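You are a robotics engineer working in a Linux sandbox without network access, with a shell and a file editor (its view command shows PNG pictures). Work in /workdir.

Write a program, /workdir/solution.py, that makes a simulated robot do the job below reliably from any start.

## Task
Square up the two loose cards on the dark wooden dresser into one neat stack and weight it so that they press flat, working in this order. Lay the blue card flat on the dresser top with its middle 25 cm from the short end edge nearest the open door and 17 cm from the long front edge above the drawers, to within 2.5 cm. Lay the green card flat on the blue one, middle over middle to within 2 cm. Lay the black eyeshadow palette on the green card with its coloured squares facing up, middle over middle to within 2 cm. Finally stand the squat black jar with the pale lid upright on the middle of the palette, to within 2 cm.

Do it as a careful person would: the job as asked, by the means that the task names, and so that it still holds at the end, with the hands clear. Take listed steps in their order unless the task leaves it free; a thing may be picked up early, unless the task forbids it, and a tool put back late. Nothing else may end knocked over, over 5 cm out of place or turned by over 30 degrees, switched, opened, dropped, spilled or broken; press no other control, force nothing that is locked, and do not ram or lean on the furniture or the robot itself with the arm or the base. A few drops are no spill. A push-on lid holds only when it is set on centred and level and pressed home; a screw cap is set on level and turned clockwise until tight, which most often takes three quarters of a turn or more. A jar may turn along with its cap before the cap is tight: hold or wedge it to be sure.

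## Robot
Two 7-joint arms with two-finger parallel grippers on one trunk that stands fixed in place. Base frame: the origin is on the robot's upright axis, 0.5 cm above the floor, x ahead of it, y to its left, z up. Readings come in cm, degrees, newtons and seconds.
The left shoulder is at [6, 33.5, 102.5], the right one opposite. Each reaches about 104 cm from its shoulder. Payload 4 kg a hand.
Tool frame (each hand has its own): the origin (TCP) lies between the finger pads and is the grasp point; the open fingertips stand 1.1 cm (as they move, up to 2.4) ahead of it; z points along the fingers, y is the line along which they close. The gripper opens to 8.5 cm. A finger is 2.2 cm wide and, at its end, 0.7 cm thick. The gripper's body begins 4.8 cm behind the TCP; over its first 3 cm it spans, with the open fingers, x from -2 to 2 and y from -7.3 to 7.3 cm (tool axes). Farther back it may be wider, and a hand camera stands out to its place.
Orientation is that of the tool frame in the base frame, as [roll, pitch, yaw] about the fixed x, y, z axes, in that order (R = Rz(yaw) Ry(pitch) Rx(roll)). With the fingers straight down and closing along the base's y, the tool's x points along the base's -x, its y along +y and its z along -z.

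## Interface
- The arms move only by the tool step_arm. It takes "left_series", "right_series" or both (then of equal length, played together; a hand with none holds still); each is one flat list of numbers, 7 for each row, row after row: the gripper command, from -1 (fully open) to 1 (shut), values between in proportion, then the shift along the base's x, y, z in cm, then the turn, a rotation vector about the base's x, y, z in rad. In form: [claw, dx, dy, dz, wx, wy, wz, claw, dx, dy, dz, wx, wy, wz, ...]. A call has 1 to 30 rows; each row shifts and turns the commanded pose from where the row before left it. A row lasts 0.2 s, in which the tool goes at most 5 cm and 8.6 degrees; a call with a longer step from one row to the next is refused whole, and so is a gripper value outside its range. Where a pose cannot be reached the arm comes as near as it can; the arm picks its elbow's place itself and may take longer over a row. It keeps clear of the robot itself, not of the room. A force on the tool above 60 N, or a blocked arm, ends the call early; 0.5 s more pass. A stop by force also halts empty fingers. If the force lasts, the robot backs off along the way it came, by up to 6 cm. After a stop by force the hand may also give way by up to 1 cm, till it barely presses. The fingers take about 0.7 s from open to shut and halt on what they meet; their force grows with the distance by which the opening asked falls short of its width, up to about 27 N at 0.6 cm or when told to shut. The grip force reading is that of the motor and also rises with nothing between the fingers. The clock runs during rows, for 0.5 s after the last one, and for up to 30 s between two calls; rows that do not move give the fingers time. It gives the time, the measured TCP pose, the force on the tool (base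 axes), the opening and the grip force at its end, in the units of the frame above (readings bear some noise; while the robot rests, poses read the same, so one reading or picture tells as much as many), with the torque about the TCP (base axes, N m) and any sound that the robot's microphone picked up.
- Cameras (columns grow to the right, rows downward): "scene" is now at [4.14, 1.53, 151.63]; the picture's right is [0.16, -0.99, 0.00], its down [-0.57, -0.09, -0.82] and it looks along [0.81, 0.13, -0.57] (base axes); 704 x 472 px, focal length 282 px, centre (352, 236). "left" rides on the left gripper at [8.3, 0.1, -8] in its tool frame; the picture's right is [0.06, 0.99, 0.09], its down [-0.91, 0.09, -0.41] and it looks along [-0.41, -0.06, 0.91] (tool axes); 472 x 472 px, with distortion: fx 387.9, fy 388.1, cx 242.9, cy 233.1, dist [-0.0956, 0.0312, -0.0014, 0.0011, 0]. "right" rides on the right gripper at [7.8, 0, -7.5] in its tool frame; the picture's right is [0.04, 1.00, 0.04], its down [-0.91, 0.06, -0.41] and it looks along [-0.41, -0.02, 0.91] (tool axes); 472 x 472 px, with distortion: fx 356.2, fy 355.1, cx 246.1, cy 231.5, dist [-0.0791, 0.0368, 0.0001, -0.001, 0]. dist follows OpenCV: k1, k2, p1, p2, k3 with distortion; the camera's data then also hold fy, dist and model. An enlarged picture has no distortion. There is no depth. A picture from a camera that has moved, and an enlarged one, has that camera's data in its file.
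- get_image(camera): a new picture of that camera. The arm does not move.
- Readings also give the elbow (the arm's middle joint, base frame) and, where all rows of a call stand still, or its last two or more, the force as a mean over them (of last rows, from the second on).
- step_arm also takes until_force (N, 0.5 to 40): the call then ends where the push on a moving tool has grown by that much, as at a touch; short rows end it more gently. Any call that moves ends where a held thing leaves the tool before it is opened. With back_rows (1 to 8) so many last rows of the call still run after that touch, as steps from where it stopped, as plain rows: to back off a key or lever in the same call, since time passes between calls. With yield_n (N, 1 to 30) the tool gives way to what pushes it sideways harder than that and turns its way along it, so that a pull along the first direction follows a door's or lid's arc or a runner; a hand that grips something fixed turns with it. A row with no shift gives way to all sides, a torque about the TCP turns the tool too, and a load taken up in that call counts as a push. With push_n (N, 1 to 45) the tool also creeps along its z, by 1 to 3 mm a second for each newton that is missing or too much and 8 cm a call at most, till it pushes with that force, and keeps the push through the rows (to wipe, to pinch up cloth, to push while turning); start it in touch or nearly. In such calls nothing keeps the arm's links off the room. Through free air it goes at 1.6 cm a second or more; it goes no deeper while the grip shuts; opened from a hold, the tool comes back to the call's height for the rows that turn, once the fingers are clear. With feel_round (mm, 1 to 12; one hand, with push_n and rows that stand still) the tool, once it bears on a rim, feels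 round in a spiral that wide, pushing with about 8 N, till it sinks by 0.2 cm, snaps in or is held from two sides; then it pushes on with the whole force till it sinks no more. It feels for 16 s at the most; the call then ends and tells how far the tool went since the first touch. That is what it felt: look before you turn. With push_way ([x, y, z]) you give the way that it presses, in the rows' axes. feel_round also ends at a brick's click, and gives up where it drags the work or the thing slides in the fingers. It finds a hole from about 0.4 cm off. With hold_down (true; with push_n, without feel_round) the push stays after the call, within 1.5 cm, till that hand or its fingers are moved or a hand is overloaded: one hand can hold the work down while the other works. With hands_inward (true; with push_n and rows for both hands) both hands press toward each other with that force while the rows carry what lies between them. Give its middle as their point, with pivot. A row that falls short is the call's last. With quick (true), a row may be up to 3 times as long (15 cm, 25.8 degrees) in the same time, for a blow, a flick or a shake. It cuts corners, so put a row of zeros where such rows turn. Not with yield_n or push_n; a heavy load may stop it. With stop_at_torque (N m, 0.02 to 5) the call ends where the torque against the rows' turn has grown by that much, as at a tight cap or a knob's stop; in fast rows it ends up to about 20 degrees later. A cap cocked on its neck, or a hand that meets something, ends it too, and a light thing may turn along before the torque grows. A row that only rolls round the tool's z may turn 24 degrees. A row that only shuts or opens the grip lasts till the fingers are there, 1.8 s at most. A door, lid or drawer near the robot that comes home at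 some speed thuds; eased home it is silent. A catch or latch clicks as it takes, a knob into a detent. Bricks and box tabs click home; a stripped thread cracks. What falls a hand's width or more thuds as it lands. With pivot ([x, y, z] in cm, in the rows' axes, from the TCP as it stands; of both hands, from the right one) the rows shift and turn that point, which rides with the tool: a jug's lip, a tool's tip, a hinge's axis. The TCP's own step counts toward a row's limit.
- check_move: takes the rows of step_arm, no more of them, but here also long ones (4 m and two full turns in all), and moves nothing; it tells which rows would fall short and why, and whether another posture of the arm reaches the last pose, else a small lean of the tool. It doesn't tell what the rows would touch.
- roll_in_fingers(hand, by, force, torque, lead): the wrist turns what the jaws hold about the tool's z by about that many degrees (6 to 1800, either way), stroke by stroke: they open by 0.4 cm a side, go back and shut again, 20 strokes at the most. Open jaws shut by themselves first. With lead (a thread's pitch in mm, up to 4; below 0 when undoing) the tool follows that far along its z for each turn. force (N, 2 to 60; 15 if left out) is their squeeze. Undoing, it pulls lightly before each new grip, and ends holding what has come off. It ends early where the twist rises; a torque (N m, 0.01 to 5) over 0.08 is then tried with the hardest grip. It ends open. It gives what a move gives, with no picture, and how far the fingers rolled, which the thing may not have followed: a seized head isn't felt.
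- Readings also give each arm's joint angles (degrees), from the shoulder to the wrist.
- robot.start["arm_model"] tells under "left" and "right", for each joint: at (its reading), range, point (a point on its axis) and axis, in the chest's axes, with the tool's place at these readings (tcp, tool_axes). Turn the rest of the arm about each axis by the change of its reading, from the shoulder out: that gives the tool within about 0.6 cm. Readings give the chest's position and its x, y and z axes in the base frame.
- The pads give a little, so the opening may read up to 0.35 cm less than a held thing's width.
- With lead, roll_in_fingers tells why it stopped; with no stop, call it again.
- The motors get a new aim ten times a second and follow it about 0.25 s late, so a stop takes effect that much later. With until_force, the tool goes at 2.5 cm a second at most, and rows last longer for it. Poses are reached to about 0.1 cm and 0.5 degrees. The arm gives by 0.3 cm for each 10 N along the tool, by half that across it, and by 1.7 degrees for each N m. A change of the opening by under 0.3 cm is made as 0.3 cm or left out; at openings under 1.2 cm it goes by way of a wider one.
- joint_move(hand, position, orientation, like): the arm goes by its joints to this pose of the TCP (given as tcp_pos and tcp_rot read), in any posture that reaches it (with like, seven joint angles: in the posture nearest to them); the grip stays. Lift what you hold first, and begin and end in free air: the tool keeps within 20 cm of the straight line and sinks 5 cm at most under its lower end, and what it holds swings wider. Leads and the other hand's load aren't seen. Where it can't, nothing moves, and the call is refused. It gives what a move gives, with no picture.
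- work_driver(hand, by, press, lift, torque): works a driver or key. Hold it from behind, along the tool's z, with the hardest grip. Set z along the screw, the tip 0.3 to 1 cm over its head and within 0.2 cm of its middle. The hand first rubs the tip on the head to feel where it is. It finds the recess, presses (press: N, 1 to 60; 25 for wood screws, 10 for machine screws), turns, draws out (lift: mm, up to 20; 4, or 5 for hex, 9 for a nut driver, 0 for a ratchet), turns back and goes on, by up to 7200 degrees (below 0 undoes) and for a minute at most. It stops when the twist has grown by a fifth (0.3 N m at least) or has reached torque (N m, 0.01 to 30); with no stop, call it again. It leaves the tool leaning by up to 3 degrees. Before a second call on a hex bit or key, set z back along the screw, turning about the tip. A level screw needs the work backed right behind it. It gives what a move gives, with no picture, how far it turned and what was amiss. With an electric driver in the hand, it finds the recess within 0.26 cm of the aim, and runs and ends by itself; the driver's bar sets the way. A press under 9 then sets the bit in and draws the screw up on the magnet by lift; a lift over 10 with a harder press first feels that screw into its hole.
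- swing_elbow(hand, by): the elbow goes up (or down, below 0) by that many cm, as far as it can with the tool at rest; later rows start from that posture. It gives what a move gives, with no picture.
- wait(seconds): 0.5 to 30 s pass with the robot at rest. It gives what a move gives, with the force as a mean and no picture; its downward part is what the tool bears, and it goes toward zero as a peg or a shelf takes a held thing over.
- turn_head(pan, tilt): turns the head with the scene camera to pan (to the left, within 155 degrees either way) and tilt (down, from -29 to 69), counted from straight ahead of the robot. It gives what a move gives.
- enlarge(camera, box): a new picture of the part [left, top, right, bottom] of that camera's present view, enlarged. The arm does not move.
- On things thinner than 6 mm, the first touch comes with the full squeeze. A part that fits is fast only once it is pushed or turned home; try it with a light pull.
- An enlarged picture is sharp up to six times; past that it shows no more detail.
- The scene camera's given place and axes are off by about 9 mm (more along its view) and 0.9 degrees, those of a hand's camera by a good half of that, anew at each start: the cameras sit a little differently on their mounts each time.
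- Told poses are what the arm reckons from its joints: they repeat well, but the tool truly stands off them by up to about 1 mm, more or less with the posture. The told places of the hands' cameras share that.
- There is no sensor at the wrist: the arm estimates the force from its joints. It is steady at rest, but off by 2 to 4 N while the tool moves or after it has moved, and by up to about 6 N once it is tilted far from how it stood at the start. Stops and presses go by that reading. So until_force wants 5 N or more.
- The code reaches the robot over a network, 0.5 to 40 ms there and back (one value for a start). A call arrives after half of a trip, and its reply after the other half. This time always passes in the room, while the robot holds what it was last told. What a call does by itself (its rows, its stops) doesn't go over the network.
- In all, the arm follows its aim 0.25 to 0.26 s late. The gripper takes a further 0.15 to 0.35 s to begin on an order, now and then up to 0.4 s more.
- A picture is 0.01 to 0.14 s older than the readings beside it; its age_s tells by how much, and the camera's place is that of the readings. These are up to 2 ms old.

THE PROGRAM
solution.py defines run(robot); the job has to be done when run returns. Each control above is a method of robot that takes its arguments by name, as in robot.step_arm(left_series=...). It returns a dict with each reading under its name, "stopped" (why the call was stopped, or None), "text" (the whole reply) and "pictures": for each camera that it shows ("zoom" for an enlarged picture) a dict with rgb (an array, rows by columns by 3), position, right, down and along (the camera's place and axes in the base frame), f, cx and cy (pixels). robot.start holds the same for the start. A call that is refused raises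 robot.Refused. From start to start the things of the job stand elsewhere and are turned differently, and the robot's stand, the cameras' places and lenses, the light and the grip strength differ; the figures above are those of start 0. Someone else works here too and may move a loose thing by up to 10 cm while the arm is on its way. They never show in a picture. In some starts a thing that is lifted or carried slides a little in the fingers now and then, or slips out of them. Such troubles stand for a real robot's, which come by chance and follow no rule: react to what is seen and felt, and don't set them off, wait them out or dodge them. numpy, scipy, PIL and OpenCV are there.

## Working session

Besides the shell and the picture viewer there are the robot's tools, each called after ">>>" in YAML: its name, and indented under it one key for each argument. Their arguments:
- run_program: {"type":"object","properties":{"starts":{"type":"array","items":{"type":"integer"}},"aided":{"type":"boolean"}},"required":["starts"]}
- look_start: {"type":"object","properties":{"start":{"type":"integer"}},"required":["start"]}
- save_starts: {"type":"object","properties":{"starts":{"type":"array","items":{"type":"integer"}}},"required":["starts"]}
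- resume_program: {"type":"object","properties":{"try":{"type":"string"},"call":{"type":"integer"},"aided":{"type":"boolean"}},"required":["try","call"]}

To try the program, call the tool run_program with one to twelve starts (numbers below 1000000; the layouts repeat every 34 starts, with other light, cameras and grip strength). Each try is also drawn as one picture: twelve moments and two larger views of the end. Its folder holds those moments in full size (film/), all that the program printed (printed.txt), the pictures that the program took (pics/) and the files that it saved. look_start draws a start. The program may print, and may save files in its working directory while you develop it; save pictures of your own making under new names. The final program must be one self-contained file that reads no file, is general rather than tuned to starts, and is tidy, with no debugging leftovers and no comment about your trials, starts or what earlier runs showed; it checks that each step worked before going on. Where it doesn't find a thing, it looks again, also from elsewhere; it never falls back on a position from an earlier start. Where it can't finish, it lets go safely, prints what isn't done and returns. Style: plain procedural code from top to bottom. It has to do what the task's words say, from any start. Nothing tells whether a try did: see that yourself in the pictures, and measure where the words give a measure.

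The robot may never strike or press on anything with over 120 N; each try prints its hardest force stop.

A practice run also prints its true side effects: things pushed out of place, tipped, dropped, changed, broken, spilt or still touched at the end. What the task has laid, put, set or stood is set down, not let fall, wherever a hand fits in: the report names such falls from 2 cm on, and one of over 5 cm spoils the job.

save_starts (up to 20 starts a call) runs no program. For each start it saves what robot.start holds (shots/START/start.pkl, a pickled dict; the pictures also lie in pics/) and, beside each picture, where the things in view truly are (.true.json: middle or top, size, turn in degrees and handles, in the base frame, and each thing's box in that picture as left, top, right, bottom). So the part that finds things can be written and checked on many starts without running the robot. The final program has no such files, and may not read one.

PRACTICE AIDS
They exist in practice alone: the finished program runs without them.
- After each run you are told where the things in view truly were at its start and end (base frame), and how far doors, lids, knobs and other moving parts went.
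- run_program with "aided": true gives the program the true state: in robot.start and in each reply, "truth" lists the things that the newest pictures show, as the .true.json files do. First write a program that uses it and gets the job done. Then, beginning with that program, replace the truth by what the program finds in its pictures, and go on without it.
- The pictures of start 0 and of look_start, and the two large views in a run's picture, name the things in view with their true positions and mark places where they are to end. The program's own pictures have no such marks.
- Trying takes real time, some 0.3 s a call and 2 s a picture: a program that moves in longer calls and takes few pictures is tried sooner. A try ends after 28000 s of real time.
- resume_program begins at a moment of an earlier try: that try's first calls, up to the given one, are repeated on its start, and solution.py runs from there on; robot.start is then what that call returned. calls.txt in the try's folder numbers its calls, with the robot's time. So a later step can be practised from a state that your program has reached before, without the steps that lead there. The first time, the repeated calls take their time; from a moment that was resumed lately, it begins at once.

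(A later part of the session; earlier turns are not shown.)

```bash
    if rise > 0:
        follow(robot, world, shifted(tool_pose(world), rise * (UP - 0.3 * heading(bearing(pose[:3, 3])))), opening)
    if fingers[2] > -0.3 or world["reading"]["right_elbow"][2] < SHOULDER[2]:
        follow(robot, world, shifted(tool_pose(world), 6 * (UP - heading(bearing(pose[:3, 3])))), opening)
        swing_to(robot, world, rest_pose())


# ---------------------------------------------------------------- looking

def hand_view(robot, world):
    return make_view(world, robot.get_image(camera="right"), "right")


def head_view(robot, world, point, spread):
    """An enlarged picture from the head, `spread` cm to either side of a point."""
    whole = world["head"]
    size = np.array(whole["rgb"].shape[1::-1])
    half = size / size[0] * min(whole["f"] * spread / np.linalg.norm(point - whole["position"]), size[0] / 2)
    middle = np.clip(project(world, whole, point), half, size - half)
    box = np.round([*(middle - half), *(middle + half)]).astype(int).tolist()
    return make_view(world, robot.enlarge(camera="scene", box=box), "scene")


def survey(robot, world, pan):
    """Find the cards and the dresser's corner, and calibrate the cameras on the cards."""
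    world["reading"] = robot.turn_head(pan=pan, tilt=45)
    world["head"] = make_view(world, robot.get_image(camera="scene"), "scene")
    world.pop("corner", None)
    ahead = 78 * heading(pan) + UP * world["top"]
    wide = head_view(robot, world, ahead, 45)
    world["things"] = {name: find(world, wide, name, ahead, 35) for name in CARDS}
    if not all(world["things"].values()):
        raise Trouble("the cards are not in sight")
    between = np.mean([card["foot"] for card in world["things"].values()], axis=0)
    _, world["angle"], world["corner"] = find_dresser(world, [wide], between)

    views = [head_view(robot, world, on_dresser(world, 20, 15), 34)]
    front = on_dresser(world, 13, 10)
    for point, distance, swing, tilt, roll in ((front, 36, 0, 22, 0), (between, 26, 30, 35, 0),
                                               (between, 29, 0, 22, -60), (between, 26, -30, 35, 0),
                                               (between, 29, 0, 26, 55), (front, 36, -15, 22, 25)):
        options = [(point, distance, swing, tilt + more, roll) for more in (0, 8, 16)]
        room, _, pose = choose(world, plan_view, options)
        if room >= ENOUGH:
            move(robot, world, [pose[0]] * 3, OPEN, 4.0)
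            views.append(hand_view(robot, world))

    sightings = []
    for view, (name, card) in itertools.product(views, world["things"].items()):
        found = find(world, view, name, card["foot"], 8)
        if found:
            yaw = card["yaw"] + half_turn(found["yaw"] - card["yaw"])
            sightings.append((view, name, fit_outline(world, view, name, found["foot"], yaw)))
    if len(sightings) < 10:
        raise Trouble("the cards were seen in too few views")
    calibrate(world, sightings)
    score, world["angle"], world["corner"] = find_dresser(world, views, np.append(between[:2], world["top"]))
    if score < 0.25:
        raise Trouble("the dresser's edges are not clear")
    for name in ORDER[2:]:
        sights = (find(world, view, name, on_dresser(world, 24, 12), 26) for view in (views[0], views[-1]))
        world["things"][name] = next(filter(None, sights), None)
        if not world["things"][name]:
            raise Trouble(f"the {name} is not in sight")


def support_height(world, name, foot):
    """The height of what a thing stands on at that place."""
    under = [top_of(world, other)[2] for other in ORDER[:ORDER.index(name)]
             if apart(foot, world["things"][other]["foot"]) < 4.5]
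    return max([world["top"], *under])


def note(world, name, found):
    foot = np.append(found["foot"][:2], support_height(world, name, found["foot"]))
    world["things"][name] = {"foot": foot, "yaw": found["yaw"]}


def covered(world, name):
    """Whether a later thing of the stack lies on this one."""
    thing = world["things"][name]
    later = obstacles(world, ORDER[:ORDER.index(name) + 1])[len(KEEP_OUT):]
    return bool(np.any(gaps(world, footprint(name, thing["foot"], thing["yaw"]), later, level=True) < -0.3))


def glance(world, view, names, least):
    """Note where the uncovered things are, if that is over `least` cm from where they were."""
    for name in names:
        if not covered(world, name):
            foot = world["things"][name]["foot"]
            found = find(world, view, name, foot, 1.5) or find(world, view, name, foot, 12)
            if found and found["seen"] * found["support"] > 0.7 and apart(found["foot"], foot) > least:
                note(world, name, found)


def look_at(robot, world, name):
    """Find a thing with the hand camera from above; failing that, from the head and other sides."""
    middle = on_dresser(world, 22, 14)
    for distance, swing in ((25, 0), (27, 0), (34, -20), (34, 25), (27, 10)):
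        options = by_preference([top_of(world, name)], (distance - 4 * (name == "jar"), distance + 4),
                                swing + np.array([0, -15, 15]), (22, 32, 42), [0])
        travel(robot, world, choose(world, plan_view, options)[2][0], OPEN)
        view = hand_view(robot, world)
        expected = world["things"][name]["foot"]
        found = find(world, view, name, expected, 13)
        if found:
            note(world, name, found)
            foot = world["things"][name]["foot"]
            if found["seen"] > 0.75 and apart(foot, expected) < 4 and abs(foot[2] - expected[2]) < 0.5:
                others = [other for other in ORDER if other != name]
                glance(world, head_view(robot, world, middle, 36), others, 1.0)
                glance(world, view, others, 0.4)
                return view
        else:
            travel(robot, world, rest_pose(), OPEN)
            found = find(world, head_view(robot, world, middle, 40), name, middle, 32)
            if found:
                note(world, name, found)
    raise Trouble(f"the {name} is not in sight")


def confirm(robot, world, name, within):
    """Make sure, from close by, that a thing still lies where the hand is going."""
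    thing = world["things"][name]
    found = find(world, hand_view(robot, world), name, thing["foot"], 3)
    turned = found and name != "jar" and abs(half_turn(found["yaw"] - thing["yaw"])) > 5
    if not found or turned or apart(found["foot"], thing["foot"]) > within:
        raise Trouble(f"the {name} is not where it was")


E
cat > src/e_job.py <<'E'
# ---------------------------------------------------------------- actions

def slide(robot, world, name, poses):
    """Press two fingertips on a card and draw it along a planned path."""
    travel(robot, world, poses[0], SLIDE_OPENING)
    move(robot, world, shifted(poses[1], UP), SLIDE_OPENING, 1.0, until_force=12)
    sooner = touch_down(robot, world, poses[1], SLIDE_OPENING, 0.5, 0.8)
    if sooner > 0.7:
        raise Trouble(f"the {name} card does not lie flat")
    world["top"] += sooner
    for thing in world["things"].values():
        thing["foot"] = thing["foot"] + sooner * UP
    confirm(robot, world, name, 0.5)
    poses = shifted(poses, sooner * UP)
    move(robot, world, [poses[1]] * 3 + list(poses[1:-1]), SLIDE_OPENING, 1.0, push_n=7, push_way=[0, 0, -1])
    move(robot, world, [shifted(poses[-2], UP)[0], poses[-1]], SLIDE_OPENING)


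def transfer(robot, world, name, foot, plan):
    """Grip the palette or the jar, carry it low and set it down by touch."""
    come, carry, leave = plan
    width = SIZE[name][1]
    travel(robot, world, come[0], OPEN)
    move(robot, world, come[1], OPEN, 1.0, until_force=12)
    confirm(robot, world, name, 0.35)
    move(robot, world, come[2], OPEN, 0.5, until_force=8)
    set_opening(robot, world, 0.0)
    if abs(set_opening(robot, world, 0.0) - width) > 0.7:
        raise Trouble(f"the fingers did not close on the {name}")
    world["things"][name] = dict(world["things"][name], foot=foot)
    move(robot, world, carry, 0.0, 1.5)
    if abs(world["reading"]["right_width"] - width) > 0.7:
        raise Trouble(f"the {name} slipped out")

    hanging = foot + UP * (carry[1, 2, 3] - leave[0, 2, 3])
    found = find(world, hand_view(robot, world), name, hanging, 2.0)
    if found and apart(found["foot"], hanging) > 0.3:
        leave = shifted(leave, hanging - found["foot"])
        move(robot, world, shifted(carry[1], hanging - found["foot"]), 0.0, 1.0)
    sooner = touch_down(robot, world, leave[0], 0.0, 0.25, 0.7)
    opening = min(OPEN, width + 1.8)
    set_opening(robot, world, opening)
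    move(robot, world, shifted(leave, [(sooner + 1.5) * UP, 0 * UP]), opening, 1.5)


def set_aside(robot, world, name, room_left):
    """Move a thing that is in the way to the nearest spot where room_left(world) is ample."""
    look_at(robot, world, name)
    thing = world["things"][name]
    spots = [on_dresser(world, u, v) for u in range(6, 46, 2) for v in range(6, 22, 2)
             if apart((u, v), GOAL) > 12]

    def plan_aside(world, foot):
        yaw = bearing(foot) + 15 if name == "palette" else thing["yaw"]
        rim = footprint(name, foot, yaw)
        room = min(gaps(world, rim, obstacles(world, [name]), level=True).min() - 1.0,
                   dresser_place(world, rim)[:, :2].min() + 0.5)
        if room >= ENOUGH:
            room = min(room, room_left(imagine(world, name, foot, yaw)))
        if room < ENOUGH:
            return room, None
        if name in CARDS:
            way_room, _, plan = choose(world, plan_slide, slide_options(name, foot, yaw, 0.0)[:60])
        else:
            way_room, _, plan = choose(world, plan_transfer, transfer_options(name, foot, yaw))
        return min(room, way_room + (AMPLE if way_room >= ENOUGH else 0.0)), (yaw, plan)

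    spots.sort(key=lambda spot: apart(spot, thing["foot"]))
    room, (foot,), result = choose(world, plan_aside, [[spot] for spot in spots])
    if room < ENOUGH:
        raise Trouble(f"the {name} is in the way and cannot be set aside")
    if name in CARDS:
        slide(robot, world, name, result[1])
    else:
        transfer(robot, world, name, foot, result[1])
    note(world, name, {"foot": foot, "yaw": result[0]})
    look_at(robot, world, name)


def make_plan(robot, world, build, options, movable):
    """Choose a plan. If a thing is in its way, set that aside and have the step begun anew."""
    room, _, plan = choose(world, build, options)
    if room >= ENOUGH:
        return plan
    for name in movable:
        room, option, _ = choose(imagine(world, name), build, options)
        if room >= ENOUGH:
            set_aside(robot, world, name, lambda changed: build(changed, *option)[0] + max(0, AMPLE + 0.01 - room))
            raise Trouble(f"the {name} had to be set aside")
    raise Trouble("there is no room for the hand")


def place_blue(robot, world):
    """Slide the blue card to the goal, turned so that the rest can be laid on it."""
    swings = [[swing] for swing in (10, 20, 0, 28, -10, 36, -20, -30)]
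    yaw = make_plan(robot, world, plan_stack, swings, ("palette", "jar", "green"))
    goal = on_dresser(world, *GOAL)
    options = slide_options("blue", goal, yaw, 0.0)
    slide(robot, world, "blue", make_plan(robot, world, plan_slide, options, ("green", "jar", "palette")))
    note(world, "blue", {"foot": goal, "yaw": yaw})


def place_green(robot, world):
    """Slide the green card over the end edge; once it is there, pinch it and lay it on the blue one."""
    card = world["things"]["green"]
    room, (reach_in, lift, azimuth, depth) = plan_pinch(world, card["foot"], card["yaw"])
    if depth < 1.2 or room < ENOUGH:
        v = min(dresser_place(world, card["foot"])[1], 19.0)
        options = by_preference((0, 10, 18, 25, 30), sorted(range(7, 23, 2), key=lambda other: abs(other - v)))
        foot, yaw = make_plan(robot, world, plan_overhang, options, ("jar", "palette"))
        options = slide_options("green", foot, yaw, 1.3)
        slide(robot, world, "green", make_plan(robot, world, plan_slide, options, ("jar", "palette", "blue")))
        note(world, "green", {"foot": foot, "yaw": yaw})
        return

    options = carry_options(transform(lift[-1], far_end(depth))[0], azimuth, depth)
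    carry, azimuth = make_plan(robot, world, plan_carry, options, ("jar", "palette"))
    target = top_of(world, "blue")
    down, openings, leave = lay_path(target, azimuth, depth)

    set_opening(robot, world, PINCH_OPENING)
    swing_to(robot, world, reach_in[0])
    move(robot, world, reach_in[1], PINCH_OPENING)
    found = find(world, head_view(robot, world, card["foot"], 24), "green", card["foot"], 3)
    if not found or apart(found["foot"], card["foot"]) > 0.6:
        raise Trouble("the green card is not where it was")
    move(robot, world, reach_in[2], PINCH_OPENING, 0.5, until_force=9)
    set_opening(robot, world, 1.3)
    set_opening(robot, world, 0.0)
    move(robot, world, lift, 0.0, 1.6)
    note(world, "green", {"foot": target, "yaw": azimuth})
    move(robot, world, carry, 0.0, 1.6)
    move(robot, world, shifted(down[0], -0.5 * down[0, :3, 2] - openings[0] / 2 * down[0, :3, 1]), 0.0, 0.5)
    move(robot, world, down, openings, 1.5)
    move(robot, world, leave[0], PINCH_OPENING, 0.4)
    move(robot, world, leave[1], PINCH_OPENING)


def place_on_stack(robot, world, name):
    """Set the palette on the green card, or the jar on the palette."""
    under = ORDER[ORDER.index(name) - 1]
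    foot, yaw = top_of(world, under), world["things"][under]["yaw"]
    plan = make_plan(robot, world, plan_transfer, transfer_options(name, foot, yaw), ORDER[ORDER.index(name) + 1:])
    transfer(robot, world, name, foot, plan)
    note(world, name, {"foot": foot, "yaw": yaw})


def remaining(world):
    """The things that are still to be placed, by what was last seen of them."""
    target = on_dresser(world, *GOAL)
    limits = (2.0 if covered(world, "blue") else 1.0, 1.7, 1.5 if covered(world, "palette") else 1.0, 1.0)
    for index, (name, limit) in enumerate(zip(ORDER, limits)):
        if apart(world["things"][name]["foot"], target) > limit:
            return ORDER[index:]
        target = world["things"][name]["foot"]
    return ()


def run(robot):
    world = {"reading": robot.start, "mounts": {"right": np.zeros(6), "scene": np.zeros(6)},
             "top": 78.0}  # a dresser's usual height, to aim the first look by
    pose, camera = tool_pose(world), robot.start["pictures"]["right"]
    world["eye"] = (camera["position"] - pose[:3, 3]) @ pose[:3, :3]
    world["gaze"] = camera["along"] @ pose[:3, :3]
    swing_to(robot, world, hand_poses([38.0, 27.0, 112.0], 20.0, 0.0, 180.0)[0], "left", [0, 10, -20, 90, 0, 80, 140])

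    for pan in (0, -8, 12, -25):
        try:
            swing_to(robot, world, rest_pose())
            survey(robot, world, pan)
            break
        except (Trouble, robot.Refused) as trouble:
            print(f"Looking again: {trouble}.")
    else:
        print("Not done: the dresser and its things were not found, so nothing was moved.")
        return

    left, seen = ORDER, None
    for _ in range(24):
        name = left[0]
        try:
            if seen == name:
                if name == "blue":
                    place_blue(robot, world)
                elif name == "green":
                    place_green(robot, world)
                else:
                    place_on_stack(robot, world, name)
            look_at(robot, world, name)
            left, seen = remaining(world), name
        except (Trouble, robot.Refused) as trouble:
            print(f"Trying the {name} again: {trouble}.")
            seen = None
            withdraw(robot, world)
        if not left:
            break

    follow(robot, world, rest_pose(), OPEN, 4.0)
    print(f"Not done: {', '.join(left)} not in place." if left else "Done: the stack is built and weighted.")
E
cat > src/z_dev.py <<'E'


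# ---- dev logging
import pickle as _pk, time as _tm, builtins as _bi
_L=open('log.txt','w'); _T={}; _W=[]; _N=[0]
def _log(*a): _bi.print(*a,file=_L,flush=True)
def print(*a): _log('PRINT',*a); _bi.print(*[str(x)[:110] for x in a])
def _truth(r):
    out=[]
    for t in r.get('truth') or []:
        if t['name'] in('expired card','eyeshadow palette','body butter jar'): out.append('%s%s %d/%d'%(t['name'][:3],t['centre'],t['yaw'],t['tilt']))
        else: _T[t['name']]=t
    return ' '.join(out)
class _R:
    def __init__(s,r): s.r=r; s.start=r.start; s.Refused=r.Refused
    def __getattr__(s,n):
        def f(**k):
            r=getattr(s.r,n)(**k); _N[0]+=1
            if 'right_tcp_pos' in r:
                ex={a:b for a,b in r.items() if not a.startswith(('left','right_','right joints','chest','head','stopped')) and a not in('t','text','truth','pictures')}
                _log('#%d'%_N[0],n,r['t'],len(k.get('right_series',[]))//7,[a for a in k if a in('until_force','push_n')],r['right_tcp_pos'],'F',r['right_wrist_force'],'w',r['right_width'],r['right_grasp_force'],'q',np.round(r['right_joint angles']).astype(int),(r['stopped'] or '')[:110],ex or '')
            else: _log('#%d'%_N[0],n,_truth(r))
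            return r
        return f
def _wrap(n,fmt):
    g=globals()[n]
    def f(*a,**k):
        t=_tm.time(); r=g(*a,**k); s=fmt(a,r)
        if s: _log('   ',n,s,'(%.1fs)'%(_tm.time()-t))
        return r
    globals()[n]=f
_S={}
_wrap('search',lambda a,r:_S.update(s=r[0],f=None))
_wrap('fit_outline',lambda a,r:_S.update(f=r))
_wrap('find',lambda a,r:'%s %s r%g %s score %.2f '%(a[1]['camera'],a[2],a[4],'ok' if r else 'NONE',_S['s'])+('%s %.1f sup %.2f seen %.2f sc %.3f'%(_S['f']['foot'].round(2),_S['f']['yaw'],_S['f']['support'],_S['f']['seen'],_S['f']['scale']) if _S['f'] else ''))
_wrap('find_dresser',lambda a,r:'%.2f %.2f %s'%(r[0],r[1],np.round(r[2],2)))
_wrap('choose',lambda a,r:(a[1].__name__ not in('plan_view','plan_detour') or r[0]<1 or r[1]!=a[2][0] if a[1].__name__=='plan_detour' else a[1].__name__!='plan_view' or r[0]<1) and '%s %.2f %s'%(a[1].__name__,r[0],[np.round(x,1).tolist() if not isinstance(x,str) else x for x in r[1]]))
_wrap('touch_down',lambda a,r:'%.2f'%r)
def _mv(a,r):
    w={k:v for k,v in a[0].items() if k!='head'}; w['reading']={k:v for k,v in w['reading'].items() if k.startswith('right')}
    _W.append(_pk.dumps((_N[0],w,{k:(v.astype(np.uint8) if k in('rgb','free') else v) for k,v in r.items()},a[1].get('truth'))))
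_wrap('make_view',_mv)
_run=run
def run(robot):
    try: _run(_R(robot))
    finally:
        _pk.dump(_W,open('views.pkl','wb')); w=_pk.loads(_W[-1])[1]
        if 'corner' in w:
            _log('END goal',on_dresser(w,*GOAL).round(2),{n:(t['foot'].round(2).tolist(),round(float(t['yaw']))) for n,t in w['things'].items() if t})
            _bi.print('goal',on_dresser(w,*GOAL).round(1))
            if 'dresser top left drawer' in _T: _log('END drawer',dresser_place(w,np.array(_T['dresser top left drawer']['centre'])).round(2))
E
cat > build.sh <<'E'
#!/bin/sh
cd /workdir; cat src/[a-e]_*.py > solution.py; [ "$1" = final ] || cat src/z_dev.py >> solution.py; python3 -m py_compile solution.py
E
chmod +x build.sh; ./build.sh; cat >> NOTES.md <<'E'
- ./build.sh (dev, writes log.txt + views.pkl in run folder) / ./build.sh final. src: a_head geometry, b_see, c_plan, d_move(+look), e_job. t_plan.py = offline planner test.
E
cat > t_plan.py <<'E'
import pickle,time,glob,sys
exec(''.join(open(f).read() for f in sorted(glob.glob('src/[a-e]_*.py'))))
import dev
def W(s):
    if s==0: w=dict(top=77.5,angle=0.,corner=(58.9,-8.3))
    else: w=pickle.load(open(f'v/008_start{s}.pkl','rb'))[0]
    T=[t for t in dev.truth(s) if t['name'] in('expired card','eyeshadow palette','body butter jar')]
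    w['things']={n:dict(foot=np.array([*t['centre'][:2],w['top']]),yaw=t['yaw']+(90 if n in CARDS else 0)) for n,t in zip(ORDER,T)}
    w['eye']=np.array([8,0,-7.8]); w['gaze']=np.array([-.41,0,.91]); return w
def C(w,b,o):
    t=time.time(); r=choose(w,b,o); print('  ',b.__name__[5:],round(r[0],2),[x for x in r[1] if isinstance(x,(int,tuple)) or x is 2.0],'%.1fs'%(time.time()-t),end=';'); return r[2]
if __name__=='__main__':
  print(hand_poses([0,0,0],0.,37.,-90.)[0,:3,:3].round(2))
  for s in (0,2,4,7,9,22):
    w=W(s); print('\n',s,end=''); g=on_dresser(w,*GOAL)
    yaw=C(w,plan_stack,[[x] for x in (10,20,0,28,-10,36,-20,-30)])
    C(w,plan_slide,slide_options('blue',g,yaw,0.)); w=imagine(w,'blue',g,yaw)
    f,y=C(w,plan_overhang,by_preference((0,10,18,25,30),sorted(range(7,23,2),key=lambda o:abs(o-19))))
    C(w,plan_slide,slide_options('green',f,y,1.3)); w=imagine(w,'green',f,y)
    _,(ri,lift,az,d)=plan_pinch(w,f,y)
    C(w,plan_carry,carry_options(transform(lift[-1],far_end(d))[0],az,d)); w=imagine(w,'green',g,yaw)
    C(w,plan_transfer,transfer_options('palette',g,yaw)); w=imagine(w,'palette',g,yaw)
    C(w,plan_transfer,transfer_options('jar',g+1.46*UP,yaw))
E
python3 -W ignore t_plan.py
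```

```text
[[-0.   0.8  0.6]
 [ 1.   0.   0. ]
 [-0.   0.6 -0.8]]

 0   stack -0.75 [-10] 0.0s;   slide 0.25 [0, 0, (0.1, 0.9), 14] 0.8s;   overhang 0.91 [0, 21] 0.1s;   slide 1.0 [30, 0, (0.1, 0.9), 30] 0.7s;   carry -0.09 [-3, (0.0, 0.6)] 0.1s;   transfer -0.03 [-25, 0, 54] 0.7s;   transfer 1.37 [0, 0, 37] 0.1s;
 2   stack -1.17 [28] 0.0s;   slide -0.17 [0, 0, (0.1, 0.9), 14] 0.6s;   overhang 1.01 [25, 19] 0.0s;   slide 1.1 [0, 0, (0.1, 0.9), 30] 0.0s;   carry 0.14 [0, (0.1, 1.0)] 0.1s;   transfer 1.18 [0, 0, 27] 0.0s;   transfer 1.61 [0, 0, 22] 0.0s;
 4   stack -0.92 [-30] 0.0s;   slide 0.53 [-15, 3, (0.7, 1.0), 14] 0.8s;   overhang 0.62 [25, 19] 0.1s;   slide 0.85 [30, 0, (0.1, 0.9), 30] 0.8s;   carry -0.62 [0, (0.1, 1.0)] 0.1s;   transfer 1.13 [0, 0, 24] 0.0s;   transfer 2.1 [0, 0, 22] 0.0s;
 7   stack 1.03 [10] 0.0s;   slide 0.18 [0, 0, (0.1, 0.9), 14] 0.8s;   overhang 1.3 [18, 17] 0.0s;   slide 1.1 [15, 0, (0.1, 0.9), 14] 0.0s;   carry 1.59 [0, (0.1, 1.0)] 0.0s;   transfer 1.03 [0, 0, 33] 0.0s;   transfer 1.09 [0, 0, 31] 0.0s;
 9   stack -0.42 [20] 0.0s;   slide 0.58 [0, 3, (0.1, 0.9), 14] 0.9s;   overhang 1.46 [25, 17] 0.0s;   slide 0.89 [30, 0, (0.1, 0.9), 14] 0.8s;   carry -0.05 [0, (0.1, 1.0)] 0.1s;   transfer 1.61 [0, 0, 30] 0.0s;   transfer 1.34 [0, 0, 31] 0.0s;
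 22   stack 0.99 [20] 0.0s;   slide 0.59 [-15, 3, (0.7, 1.0), 14] 0.9s;   overhang 0.86 [18, 21] 0.1s;   slide 0.95 [30, 0, (0.1, 0.9), 30] 0.7s;   carry 0.79 [0, (0.1, 1.0)] 0.1s;   transfer 1.79 [0, 0, 24] 0.0s;   transfer 2.1 [0, 0, 22] 0.0s;
```

```bash
cd /workdir && wc -l src/*.py && cat src/a_head.py
```

```text
  177 src/a_head.py
  248 src/b_see.py
  260 src/c_plan.py
  212 src/d_move.py
  199 src/e_job.py
   51 src/z_dev.py
 1147 total
"""Stack the blue card, the green card, the palette and the jar on the dresser.

The right arm does the work. Lengths are in cm and angles in degrees, in the base frame.
Places on the dresser are (u, v): u from its short end edge, v from its long front edge.
All that is known about the scene is kept in the dict `world`.
"""
import itertools

import cv2
import numpy as np
from scipy.ndimage import gaussian_filter1d, map_coordinates
from scipy.optimize import least_squares
from scipy.spatial.transform import Rotation

UP = np.array([0.0, 0.0, 1.0])
GOAL = (25.0, 17.0)
ORDER = ("blue", "green", "palette", "jar")
CARDS = ORDER[:2]

# Length, width and height of the things; the pictures refine the first two.
SIZE = {"blue": (8.56, 5.4, 0.08), "green": (8.56, 5.4, 0.08),
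        "palette": (10.0, 6.0, 1.3), "jar": (7.6, 7.6, 7.1)}
LID_RADIUS, LID_HEIGHT = 3.64, 1.7
PAN_PITCH, PAN_SIZE = (2.27, 2.58), (2.0, 2.28)

# The right arm.
SHOULDER = np.array([6.0, -33.3, 102.5])
UPPER_ARM, FOREARM, HAND = 42.08, 31.43, 30.95
EASY_REACH = 70.0
OPEN = 8.5
HOVER = 11.0

# The back and the far part of the dresser, which the hand keeps out of: u from, to; v from, to; height.
KEEP_OUT = ((0, 11, 26.3, 42, 9.5),     # small toiletries
            (11, 21, 25.5, 42, 19),     # tall toiletries
            (20.6, 23, 24.3, 42, 100),  # the mirror's post
            (-10, 150, 41, 60, 100),    # the mirror and the wall
            (44, 53, 27, 42, 8),        # basket
            (53, 150, 0, 42, 36))       # bags
AMPLE, ENOUGH = 1.0, 0.3  # the room that a plan aims for, and the least that it may have


class Trouble(Exception):
    """A step did not go as planned."""


# ---------------------------------------------------------------- geometry

def heading(angle):
    return np.array([np.cos(np.radians(angle)), np.sin(np.radians(angle)), 0.0])


def spin(angle):
    return np.column_stack([heading(angle), heading(angle + 90), UP])


def half_turn(angle):
    """The smallest turn that does the same to a thing whose two ends are alike."""
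    return (angle + 90) % 180 - 90


def apart(a, b):
    return float(np.hypot(a[0] - b[0], a[1] - b[1]))


def bearing(point):
    """The direction from the shoulder to a point."""
    return float(np.degrees(np.arctan2(point[1] - SHOULDER[1], point[0] - SHOULDER[0])))


def hand_poses(points, azimuth, tilt, roll=0.0, offset=(0.0, 0.0, 0.0)):
    """Tool poses (n x 4 x 4) that bring the tool's point `offset` to the given points.

    The fingers lean by tilt from straight down toward azimuth; at roll 0 the camera is on top.
    """
    points = np.atleast_2d(points)
    azimuth, tilt, roll, _ = np.broadcast_arrays(azimuth, tilt, roll, points[:, 0])
    angles = np.column_stack([azimuth, 180 - tilt, 180 + roll])
    poses = np.tile(np.eye(4), (len(angles), 1, 1))
    poses[:, :3, :3] = Rotation.from_euler("ZYZ", angles, degrees=True).as_matrix()
    poses[:, :3, 3] = points - (poses[:, :3, :3] @ np.asarray(offset)[..., None])[..., 0]
    return poses


def shifted(poses, by):
    poses = np.array(poses, ndmin=3)
    poses[:, :3, 3] += by
    return poses


def transform(poses, points):
    """Points in tool axes, as they lie in the base frame at each pose."""
    return points @ np.swapaxes(poses[..., :3, :3], -1, -2) + poses[..., None, :3, 3]


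def steps_between(poses):
    """The shifts and rotation vectors from each pose to the next."""
    turns = poses[1:, :3, :3] @ np.swapaxes(poses[:-1, :3, :3], 1, 2)
    return np.diff(poses[:, :3, 3], axis=0), Rotation.from_matrix(turns).as_rotvec()


def subdivide(poses, step, turn):
    """The same path in steps of at most `step` cm and `turn` degrees."""
    parts = [poses[:1]]
    for pose, shift, rotation in zip(poses, *steps_between(poses)):
        count = int(max(np.linalg.norm(shift) / step, np.degrees(np.linalg.norm(rotation)) / turn)) + 1
        share = np.arange(1, count + 1)[:, None] / count
        part = shifted([pose] * count, share * shift)
        part[:, :3, :3] = Rotation.from_rotvec(share * rotation).as_matrix() @ pose[:3, :3]
        parts.append(part)
    return np.concatenate(parts)


def to_wrist(poses):
    return poses[:, :3, 3] - HAND * poses[:, :3, 2] - SHOULDER


def least_tilt(points, azimuth, least, roll=0.0, offset=(0.0, 0.0, 0.0)):
    """The smallest tilts at which the arm reaches these points with ease."""
    tilts = np.arange(least, 62, 0.5)
    arms = to_wrist(hand_poses(SHOULDER, 0.0, tilts, roll, offset))
    turns = Rotation.from_rotvec(np.outer(azimuth, UP), degrees=True).as_matrix()
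    wrists = np.atleast_2d(points)[:, None] - SHOULDER + arms @ np.swapaxes(turns, 1, 2)
    return tilts[np.argmin(np.maximum(np.linalg.norm(wrists, axis=-1), EASY_REACH), axis=1)]


def postures(poses, swivel=30.0):
    """Joint angles for tool poses, with the elbow up and swung outward by swivel."""
    wrist = to_wrist(poses)
    reach = np.linalg.norm(wrist, axis=1, keepdims=True)
    line = wrist / reach
    hinge = Rotation.from_rotvec(line * swivel, degrees=True).apply(np.cross(UP, line))
    hinge /= np.linalg.norm(hinge, axis=1, keepdims=True)
    bend = np.arccos(np.clip((reach ** 2 - UPPER_ARM ** 2 - FOREARM ** 2) / (2 * UPPER_ARM * FOREARM), -1, 1))
    upper = Rotation.from_rotvec(-hinge * np.arcsin(FOREARM * np.sin(bend) / reach)).apply(line)
    shoulder = Rotation.from_matrix(np.stack([np.cross(hinge, upper), hinge, upper], axis=-1))
    forearm = shoulder * Rotation.from_rotvec(bend * [0, 1, 0])
    hand = forearm.inv() * Rotation.from_matrix(poses[:, :3, :3] @ spin(180))
    angles = np.hstack([shoulder.as_euler("ZYZ"), bend, hand.as_euler("ZYZ")])
    return np.degrees(angles) * [1, 1, -1, 1, -1, 1, -1]


def tip_length(opening):
    """How far the fingertips stand ahead of the TCP."""
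    return np.sqrt(5.715 ** 2 - (opening / 2 - 0.55) ** 2) - 3.295


def finger_points(opening, side):
    """Points on the hull of one finger and its links, in tool axes."""
    tip, inner, knuckle = tip_length(opening), opening / 2, 6.4 + 0.9 * opening / OPEN
    profile = [(1.1, inner, tip), (1.1, inner + 0.7, tip), (1.1, inner + 1.4, tip - 1.2),
               (1.1, inner, tip - 3.7), (1.95, inner + 1.7, tip - 3.8),
               (1.5, (inner + 1.7 + knuckle) / 2, (tip - 9.4) / 2),
               (1.5, knuckle, -5.6), (1.5, knuckle, -7.6), (1.95, 0.6, -4.8)]
    return np.array([(sign * x, side * y, z) for x, y, z in profile for sign in (-1, 1)])


def on_dresser(world, u, v):
    return np.append(world["corner"], world["top"]) + spin(world["angle"]) @ [u, v, 0.0]


def dresser_place(world, points):
    """(u, v, height over the top) of points."""
    return (points - on_dresser(world, 0, 0)) @ spin(world["angle"])


def tool_pose(world):
    pose = np.eye(4)
    pose[:3, :3] = Rotation.from_euler("xyz", world["reading"]["right_tcp_rot"], degrees=True).as_matrix()
    pose[:3, 3] = world["reading"]["right_tcp_pos"]
    return pose


def top_of(world, name):
    return world["things"][name]["foot"] + UP * SIZE[name][2]
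```

```bash
cd /workdir && cat src/b_see.py
```

```text
# ---------------------------------------------------------------- cameras

def camera_pose(view, mount):
    """A camera's place and axes, given the error of its mount (shift, rotation vector)."""
    axes = np.column_stack([view["right"], view["down"], view["along"]])
    return view["position"] + axes @ mount[:3], axes @ Rotation.from_rotvec(mount[3:]).as_matrix()


def to_pixels(view, local):
    """Columns and rows of points given in the camera's axes."""
    depth = np.maximum(local[..., 2], 0.5)
    x, y = np.clip(local[..., 0] / depth, -2, 2), np.clip(local[..., 1] / depth, -2, 2)
    k1, k2, p1, p2, k3 = view.get("dist", np.zeros(5))
    r2 = np.minimum(x * x + y * y, 1.6)
    radial = 1 + k1 * r2 + k2 * r2 ** 2 + k3 * r2 ** 3
    xd = x * radial + 2 * p1 * x * y + p2 * (r2 + 2 * x * x)
    yd = y * radial + 2 * p2 * x * y + p1 * (r2 + 2 * y * y)
    return view["f"] * xd + view["cx"] - 0.5, view.get("fy", view["f"]) * yd + view["cy"] - 0.5


def project(world, view, points):
    place, axes = camera_pose(view, world["mounts"][view["camera"]])
    return to_pixels(view, (points - place) @ axes)


def sample(world, view, image, points):
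    """The values of one of a view's images where it shows these points."""
    columns, rows = project(world, view, points)
    return map_coordinates(image, [rows, columns], order=1, output=np.float32)


def make_view(world, reply, camera):
    """A reply's picture, with a mask of what the fingers leave free."""
    pictures = reply["pictures"]
    view = dict(pictures.get("zoom") or pictures[camera], camera=camera)
    view["rgb"] = np.asarray(view["rgb"], np.float32)
    free = np.ones(view["rgb"].shape[:2], np.uint8)
    if camera == "right":
        for side in (-1, 1):
            points = transform(tool_pose(world), finger_points(world["reading"]["right_width"], side))
            pixels = np.column_stack(project(world, view, points)).astype(np.int32)
            cv2.fillConvexPoly(free, cv2.convexHull(pixels[:10]), 0)
            cv2.fillConvexPoly(free, cv2.convexHull(pixels[6:]), 0)
    view["free"] = cv2.erode(free, np.ones((9, 9), np.uint8)).astype(np.float32)
    return view


def level_grid(middle, reach, cell, angle=0.0):
    """A square of points round middle; the first index runs along angle."""
    steps = np.arange(-round(reach / cell), round(reach / cell) + 1) * cell
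    return middle + steps[:, None, None] * heading(angle) + steps[None, :, None] * heading(angle + 90)


# ---------------------------------------------------------------- finding things

def rectangle(length, width, middle=(0.0, 0.0)):
    """Points along a rectangle's sides, and their outward normals."""
    points, normals = [], []
    for angle, out, span in ((0, length, width), (90, width, length),
                             (180, length, width), (270, width, length)):
        for along in np.linspace(0.4 - span / 2, span / 2 - 0.4, round(span / 0.4)):
            points.append(np.append(middle, 0) + heading(angle) * out / 2 + heading(angle + 90) * along)
            normals.append(heading(angle))
    return np.array(points), np.array(normals)


def outline(name, yaw, scale, to_camera):
    """The edges by which a thing is known, from the middle of its top, and their normals."""
    if name == "jar":
        normals = np.array([heading(angle) for angle in range(0, 360, 6)])
        points = normals * LID_RADIUS * scale
        points[np.sum(normals * (to_camera - points), axis=1) > 0, 2] = -LID_HEIGHT
        return points, normals
    if name == "palette":
        pans = [rectangle(*PAN_SIZE, np.multiply(cell, PAN_PITCH))
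                for cell in itertools.product((-1.5, -0.5, 0.5, 1.5), (-0.5, 0.5))]
        points, normals = np.concatenate(pans, axis=1)
    else:
        points, normals = rectangle(*SIZE[name][:2])
    return scale * points @ spin(yaw).T, normals @ spin(yaw).T


def contrast_image(name, rgb):
    """An image in which the thing is brighter than what lies round it."""
    red, green, blue = np.moveaxis(rgb, -1, 0)
    if name == "blue":
        return blue - (red + green) / 2
    if name == "green":
        return green - 0.8 * red - 0.2 * blue
    return 40 * np.log(10 + (blue if name == "jar" else rgb.max(axis=-1)))


def colour_mask(name, rgb):
    """The pixels that may belong to the thing's top."""
    smooth = cv2.GaussianBlur(rgb, (0, 0), 1.0)
    red, green, blue = np.moveaxis(np.log(smooth + 6), -1, 0)
    if name == "blue":
        mask = (blue - red > 0.18) & (blue - green > 0.04)
    elif name == "green":
        mask = (green - red > 0.1) & (green - blue > 0.08)
    elif name == "jar":
        mask = (np.abs(red - blue - 0.1) < 0.5) & (np.abs(red - green) < 0.3) & (smooth[..., 1] > 25)
    else:
        mask = smooth.max(axis=-1) > 20
    return mask.astype(np.float32)


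def search(world, view, name, near, reach):
    """The best match of a thing's outline round a place: (score, foot, yaw)."""
    cell, half = 0.15, 44
    top = near + UP * SIZE[name][2]
    grid = level_grid(top, reach + cell * half, cell)
    seen = cv2.erode(np.float32(sample(world, view, view["free"], grid) > 0.99), np.ones((5, 5)))
    flat = sample(world, view, cv2.GaussianBlur(contrast_image(name, view["rgb"]), (0, 0), 0.7), grid)
    slopes = np.gradient(cv2.GaussianBlur(flat, (0, 0), 0.8 if name == "palette" else 1.4))
    slopes = slopes / np.sqrt(slopes[0] ** 2 + slopes[1] ** 2 + 2.0 ** 2) * seen
    colour = sample(world, view, colour_mask(name, view["rgb"]), grid) * seen
    fill = cv2.blur(colour, (25, 25)) / (cv2.blur(seen, (25, 25)) + 0.01)
    allowed = np.clip(fill / 0.55, 0, 1) * (np.linalg.norm(grid - top, axis=-1) <= reach)
    if "corner" in world:
        allowed *= np.all(dresser_place(world, grid)[..., :2] > -1.5, axis=-1)

    to_camera = camera_pose(view, world["mounts"][view["camera"]])[0] - top
    best = (0.0, near, 0.0)
    for yaw in [0] if name == "jar" else range(0, 180, 4):
        points, normals = outline(name, yaw, 1.0, to_camera)
        points = points - (to_camera - points) * (points[:, 2:] / (to_camera[2] - points[:, 2:]))
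        cells = tuple(np.clip(np.round(points[:, :2].T / cell).astype(int) + half, 0, 2 * half))
        sums = []
        for image, weights in ((slopes[0], -normals[:, 0]), (slopes[1], -normals[:, 1]), (seen, 1.0)):
            kernel = np.zeros((2 * half + 1, 2 * half + 1), np.float32)
            np.add.at(kernel, cells, weights / len(points))
            sums.append(cv2.filter2D(image, -1, kernel, borderType=cv2.BORDER_CONSTANT))
        score = allowed * (sums[0] + sums[1]) / (0.25 + 0.75 * np.maximum(sums[2], 0.5))
        peak = np.unravel_index(np.argmax(score), score.shape)
        if score[peak] > best[0]:
            best = (float(score[peak]), grid[peak] - top + near, float(yaw))
    return best


def fit_outline(world, view, name, foot, yaw):
    """Fit a thing's outline to the edges in a picture, from a close guess."""
    image = cv2.GaussianBlur(contrast_image(name, view["rgb"]), (0, 0), 0.7)
    place, axes = camera_pose(view, world["mounts"][view["camera"]])
    scale = 1.0
    for span in (0.6, 0.4, 0.3):
        top = foot + UP * SIZE[name][2]
        points, normals = outline(name, yaw, scale, place - top)
        offsets = np.arange(-span, span + 0.001, 0.01)
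        lines = top + points[:, None] + offsets[:, None] * normals[:, None]
        fall = -gaussian_filter1d(sample(world, view, image, lines), 5, order=1, mode="nearest") / 0.01
        shift = offsets[np.argmax(fall, axis=1)]
        seen = sample(world, view, view["free"], lines).min(axis=1) > 0.99
        sharp = seen & (fall.max(axis=1) > 25)
        effect = np.column_stack([normals[:, :2], np.cross(points, normals)[:, 2],
                                  np.sum(points * normals, axis=1)])
        change = np.zeros(4)
        for spread in (0.4, 0.2, 0.1, 0.05):
            weighted = effect.T * sharp / (1 + ((shift - effect @ change) / spread) ** 2)
            change = np.linalg.solve(weighted @ effect + np.diag([0.1, 0.1, 1, 10]), weighted @ shift)
        foot, yaw = foot + np.append(change[:2], 0), yaw + np.degrees(change[2])
        scale *= 1 + change[3]
    good = sharp & (np.abs(shift - effect @ change) < 0.12 + 0.001 * np.linalg.norm(place - top))
    edges = (top + points + shift[:, None] * normals)[good]
    return {"foot": foot, "yaw": yaw, "scale": scale, "support": good.sum() / max(seen.sum(), 1),
            "seen": seen.mean(), "good": good, "rays": (edges - place) @ axes}


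def find(world, view, name, near, reach):
    """A thing's pose in a picture, or None; near gives the height that it is taken to stand on."""
    score, foot, yaw = search(world, view, name, near, reach)
    if score < 0.42:
        return None
    found = fit_outline(world, view, name, foot, yaw)
    if found["support"] < 0.6 or found["seen"] < 0.4 or abs(found["scale"] - 1) > 0.15:
        return None
    return found


def find_dresser(world, views, inside):
    """Find the corner of the top, where two long edges meet squarely in all views alike.

    inside is a point of the top, in the part near that corner.
    """
    cell, reach, arm = 0.15, 55.0, 240
    grid = level_grid(inside, reach, cell)
    field, count = np.zeros(grid.shape[:2], complex), np.zeros(grid.shape[:2])
    for view in views:
        seen = cv2.erode(np.float32(sample(world, view, view["free"], grid) > 0.99), np.ones((9, 9)))
        doubled, energy = 0, 0.02 ** 2
        for channel in np.moveaxis(np.log(cv2.GaussianBlur(view["rgb"], (0, 0), 0.7) + 8), -1, 0):
            dx, dy = np.gradient(cv2.GaussianBlur(sample(world, view, channel, grid), (0, 0), 0.8))
            doubled, energy = doubled + (dx + 1j * dy) ** 2, energy + dx ** 2 + dy ** 2
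        field += seen * doubled / (energy + 0.05 * np.sqrt(energy))
        count += seen
    field /= count + 1
    middle = len(grid) // 2
    corners = slice(middle - round(38 / cell), middle)

    def best_corner(angle):
        turn = cv2.getRotationMatrix2D((middle, middle), -angle, 1.0)
        across = np.float32(np.real(field * np.exp(-2j * np.radians(angle))))
        across = cv2.warpAffine(across, turn, across.shape)
        end_edge = cv2.blur(across, (arm, 1), anchor=(0, 0))[corners, corners]
        front_edge = cv2.blur(-across, (1, arm), anchor=(0, 0))[corners, corners]
        score = np.sqrt(np.maximum(end_edge, 0) * np.maximum(front_edge, 0))
        peak = np.unravel_index(np.argmax(score), score.shape)
        place = inside + spin(angle)[:, :2] @ (np.add(peak, corners.start - middle) * cell)
        return float(score[peak]), float(angle), tuple(place[:2])

    rough = max(best_corner(angle) for angle in np.arange(-75, 30, 0.75))[1]
    return max(best_corner(angle) for angle in rough + np.arange(-0.75, 0.8, 0.15))


def calibrate(world, sightings):
    """Solve for the cameras' mounts and the top's height from many views of the two cards.

    sightings holds (view, name, found).
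    """
    spread = np.tile(np.repeat([0.6, 0.012], 3), 2) * np.repeat([1.0, 1.7], 6)

    def misfits(x):
        parts = []
        for view, name, found in sightings:
            place, axes = camera_pose(view, x[:6] if view["camera"] == "right" else x[6:12])
            card_x, card_y, yaw = x[15:].reshape(2, 3)[CARDS.index(name)]
            top = np.array([card_x, card_y, x[12] + SIZE[name][2]])
            points, normals = (part[found["good"]] for part in outline(name, 0, 1.0, None))
            rays = found["rays"] @ axes.T
            hits = place + rays * ((top[2] - place[2]) / rays[:, 2:])
            gaps = np.sum(((hits - top) @ spin(yaw) - points * [x[13], x[14], 1]) * normals, axis=1)
            parts.append(gaps if view["camera"] == "right" else gaps / 3)
        return parts

    def residuals(x):
        return np.concatenate([np.concatenate(misfits(x)) / 0.05, x[:12] / spread, (x[13:15] - 1) / 0.03])

    first = [[*world["things"][name]["foot"][:2], world["things"][name]["yaw"]] for name in CARDS]
    start = np.concatenate([world["mounts"]["right"], world["mounts"]["scene"], [world["top"], 1, 1], *first])
    x = least_squares(residuals, least_squares(residuals, start, x_scale="jac").x,
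                      loss="soft_l1", x_scale="jac").x
    if max(np.mean(np.abs(part)) for part in misfits(x)) > 0.12:
        raise Trouble("the views of the cards do not agree")
    world["mounts"], world["top"] = {"right": x[:6], "scene": x[6:12]}, x[12]
    for name, (card_x, card_y, yaw) in zip(CARDS, x[15:].reshape(2, 3)):
        world["things"][name] = {"foot": np.array([card_x, card_y, x[12]]), "yaw": yaw}
```

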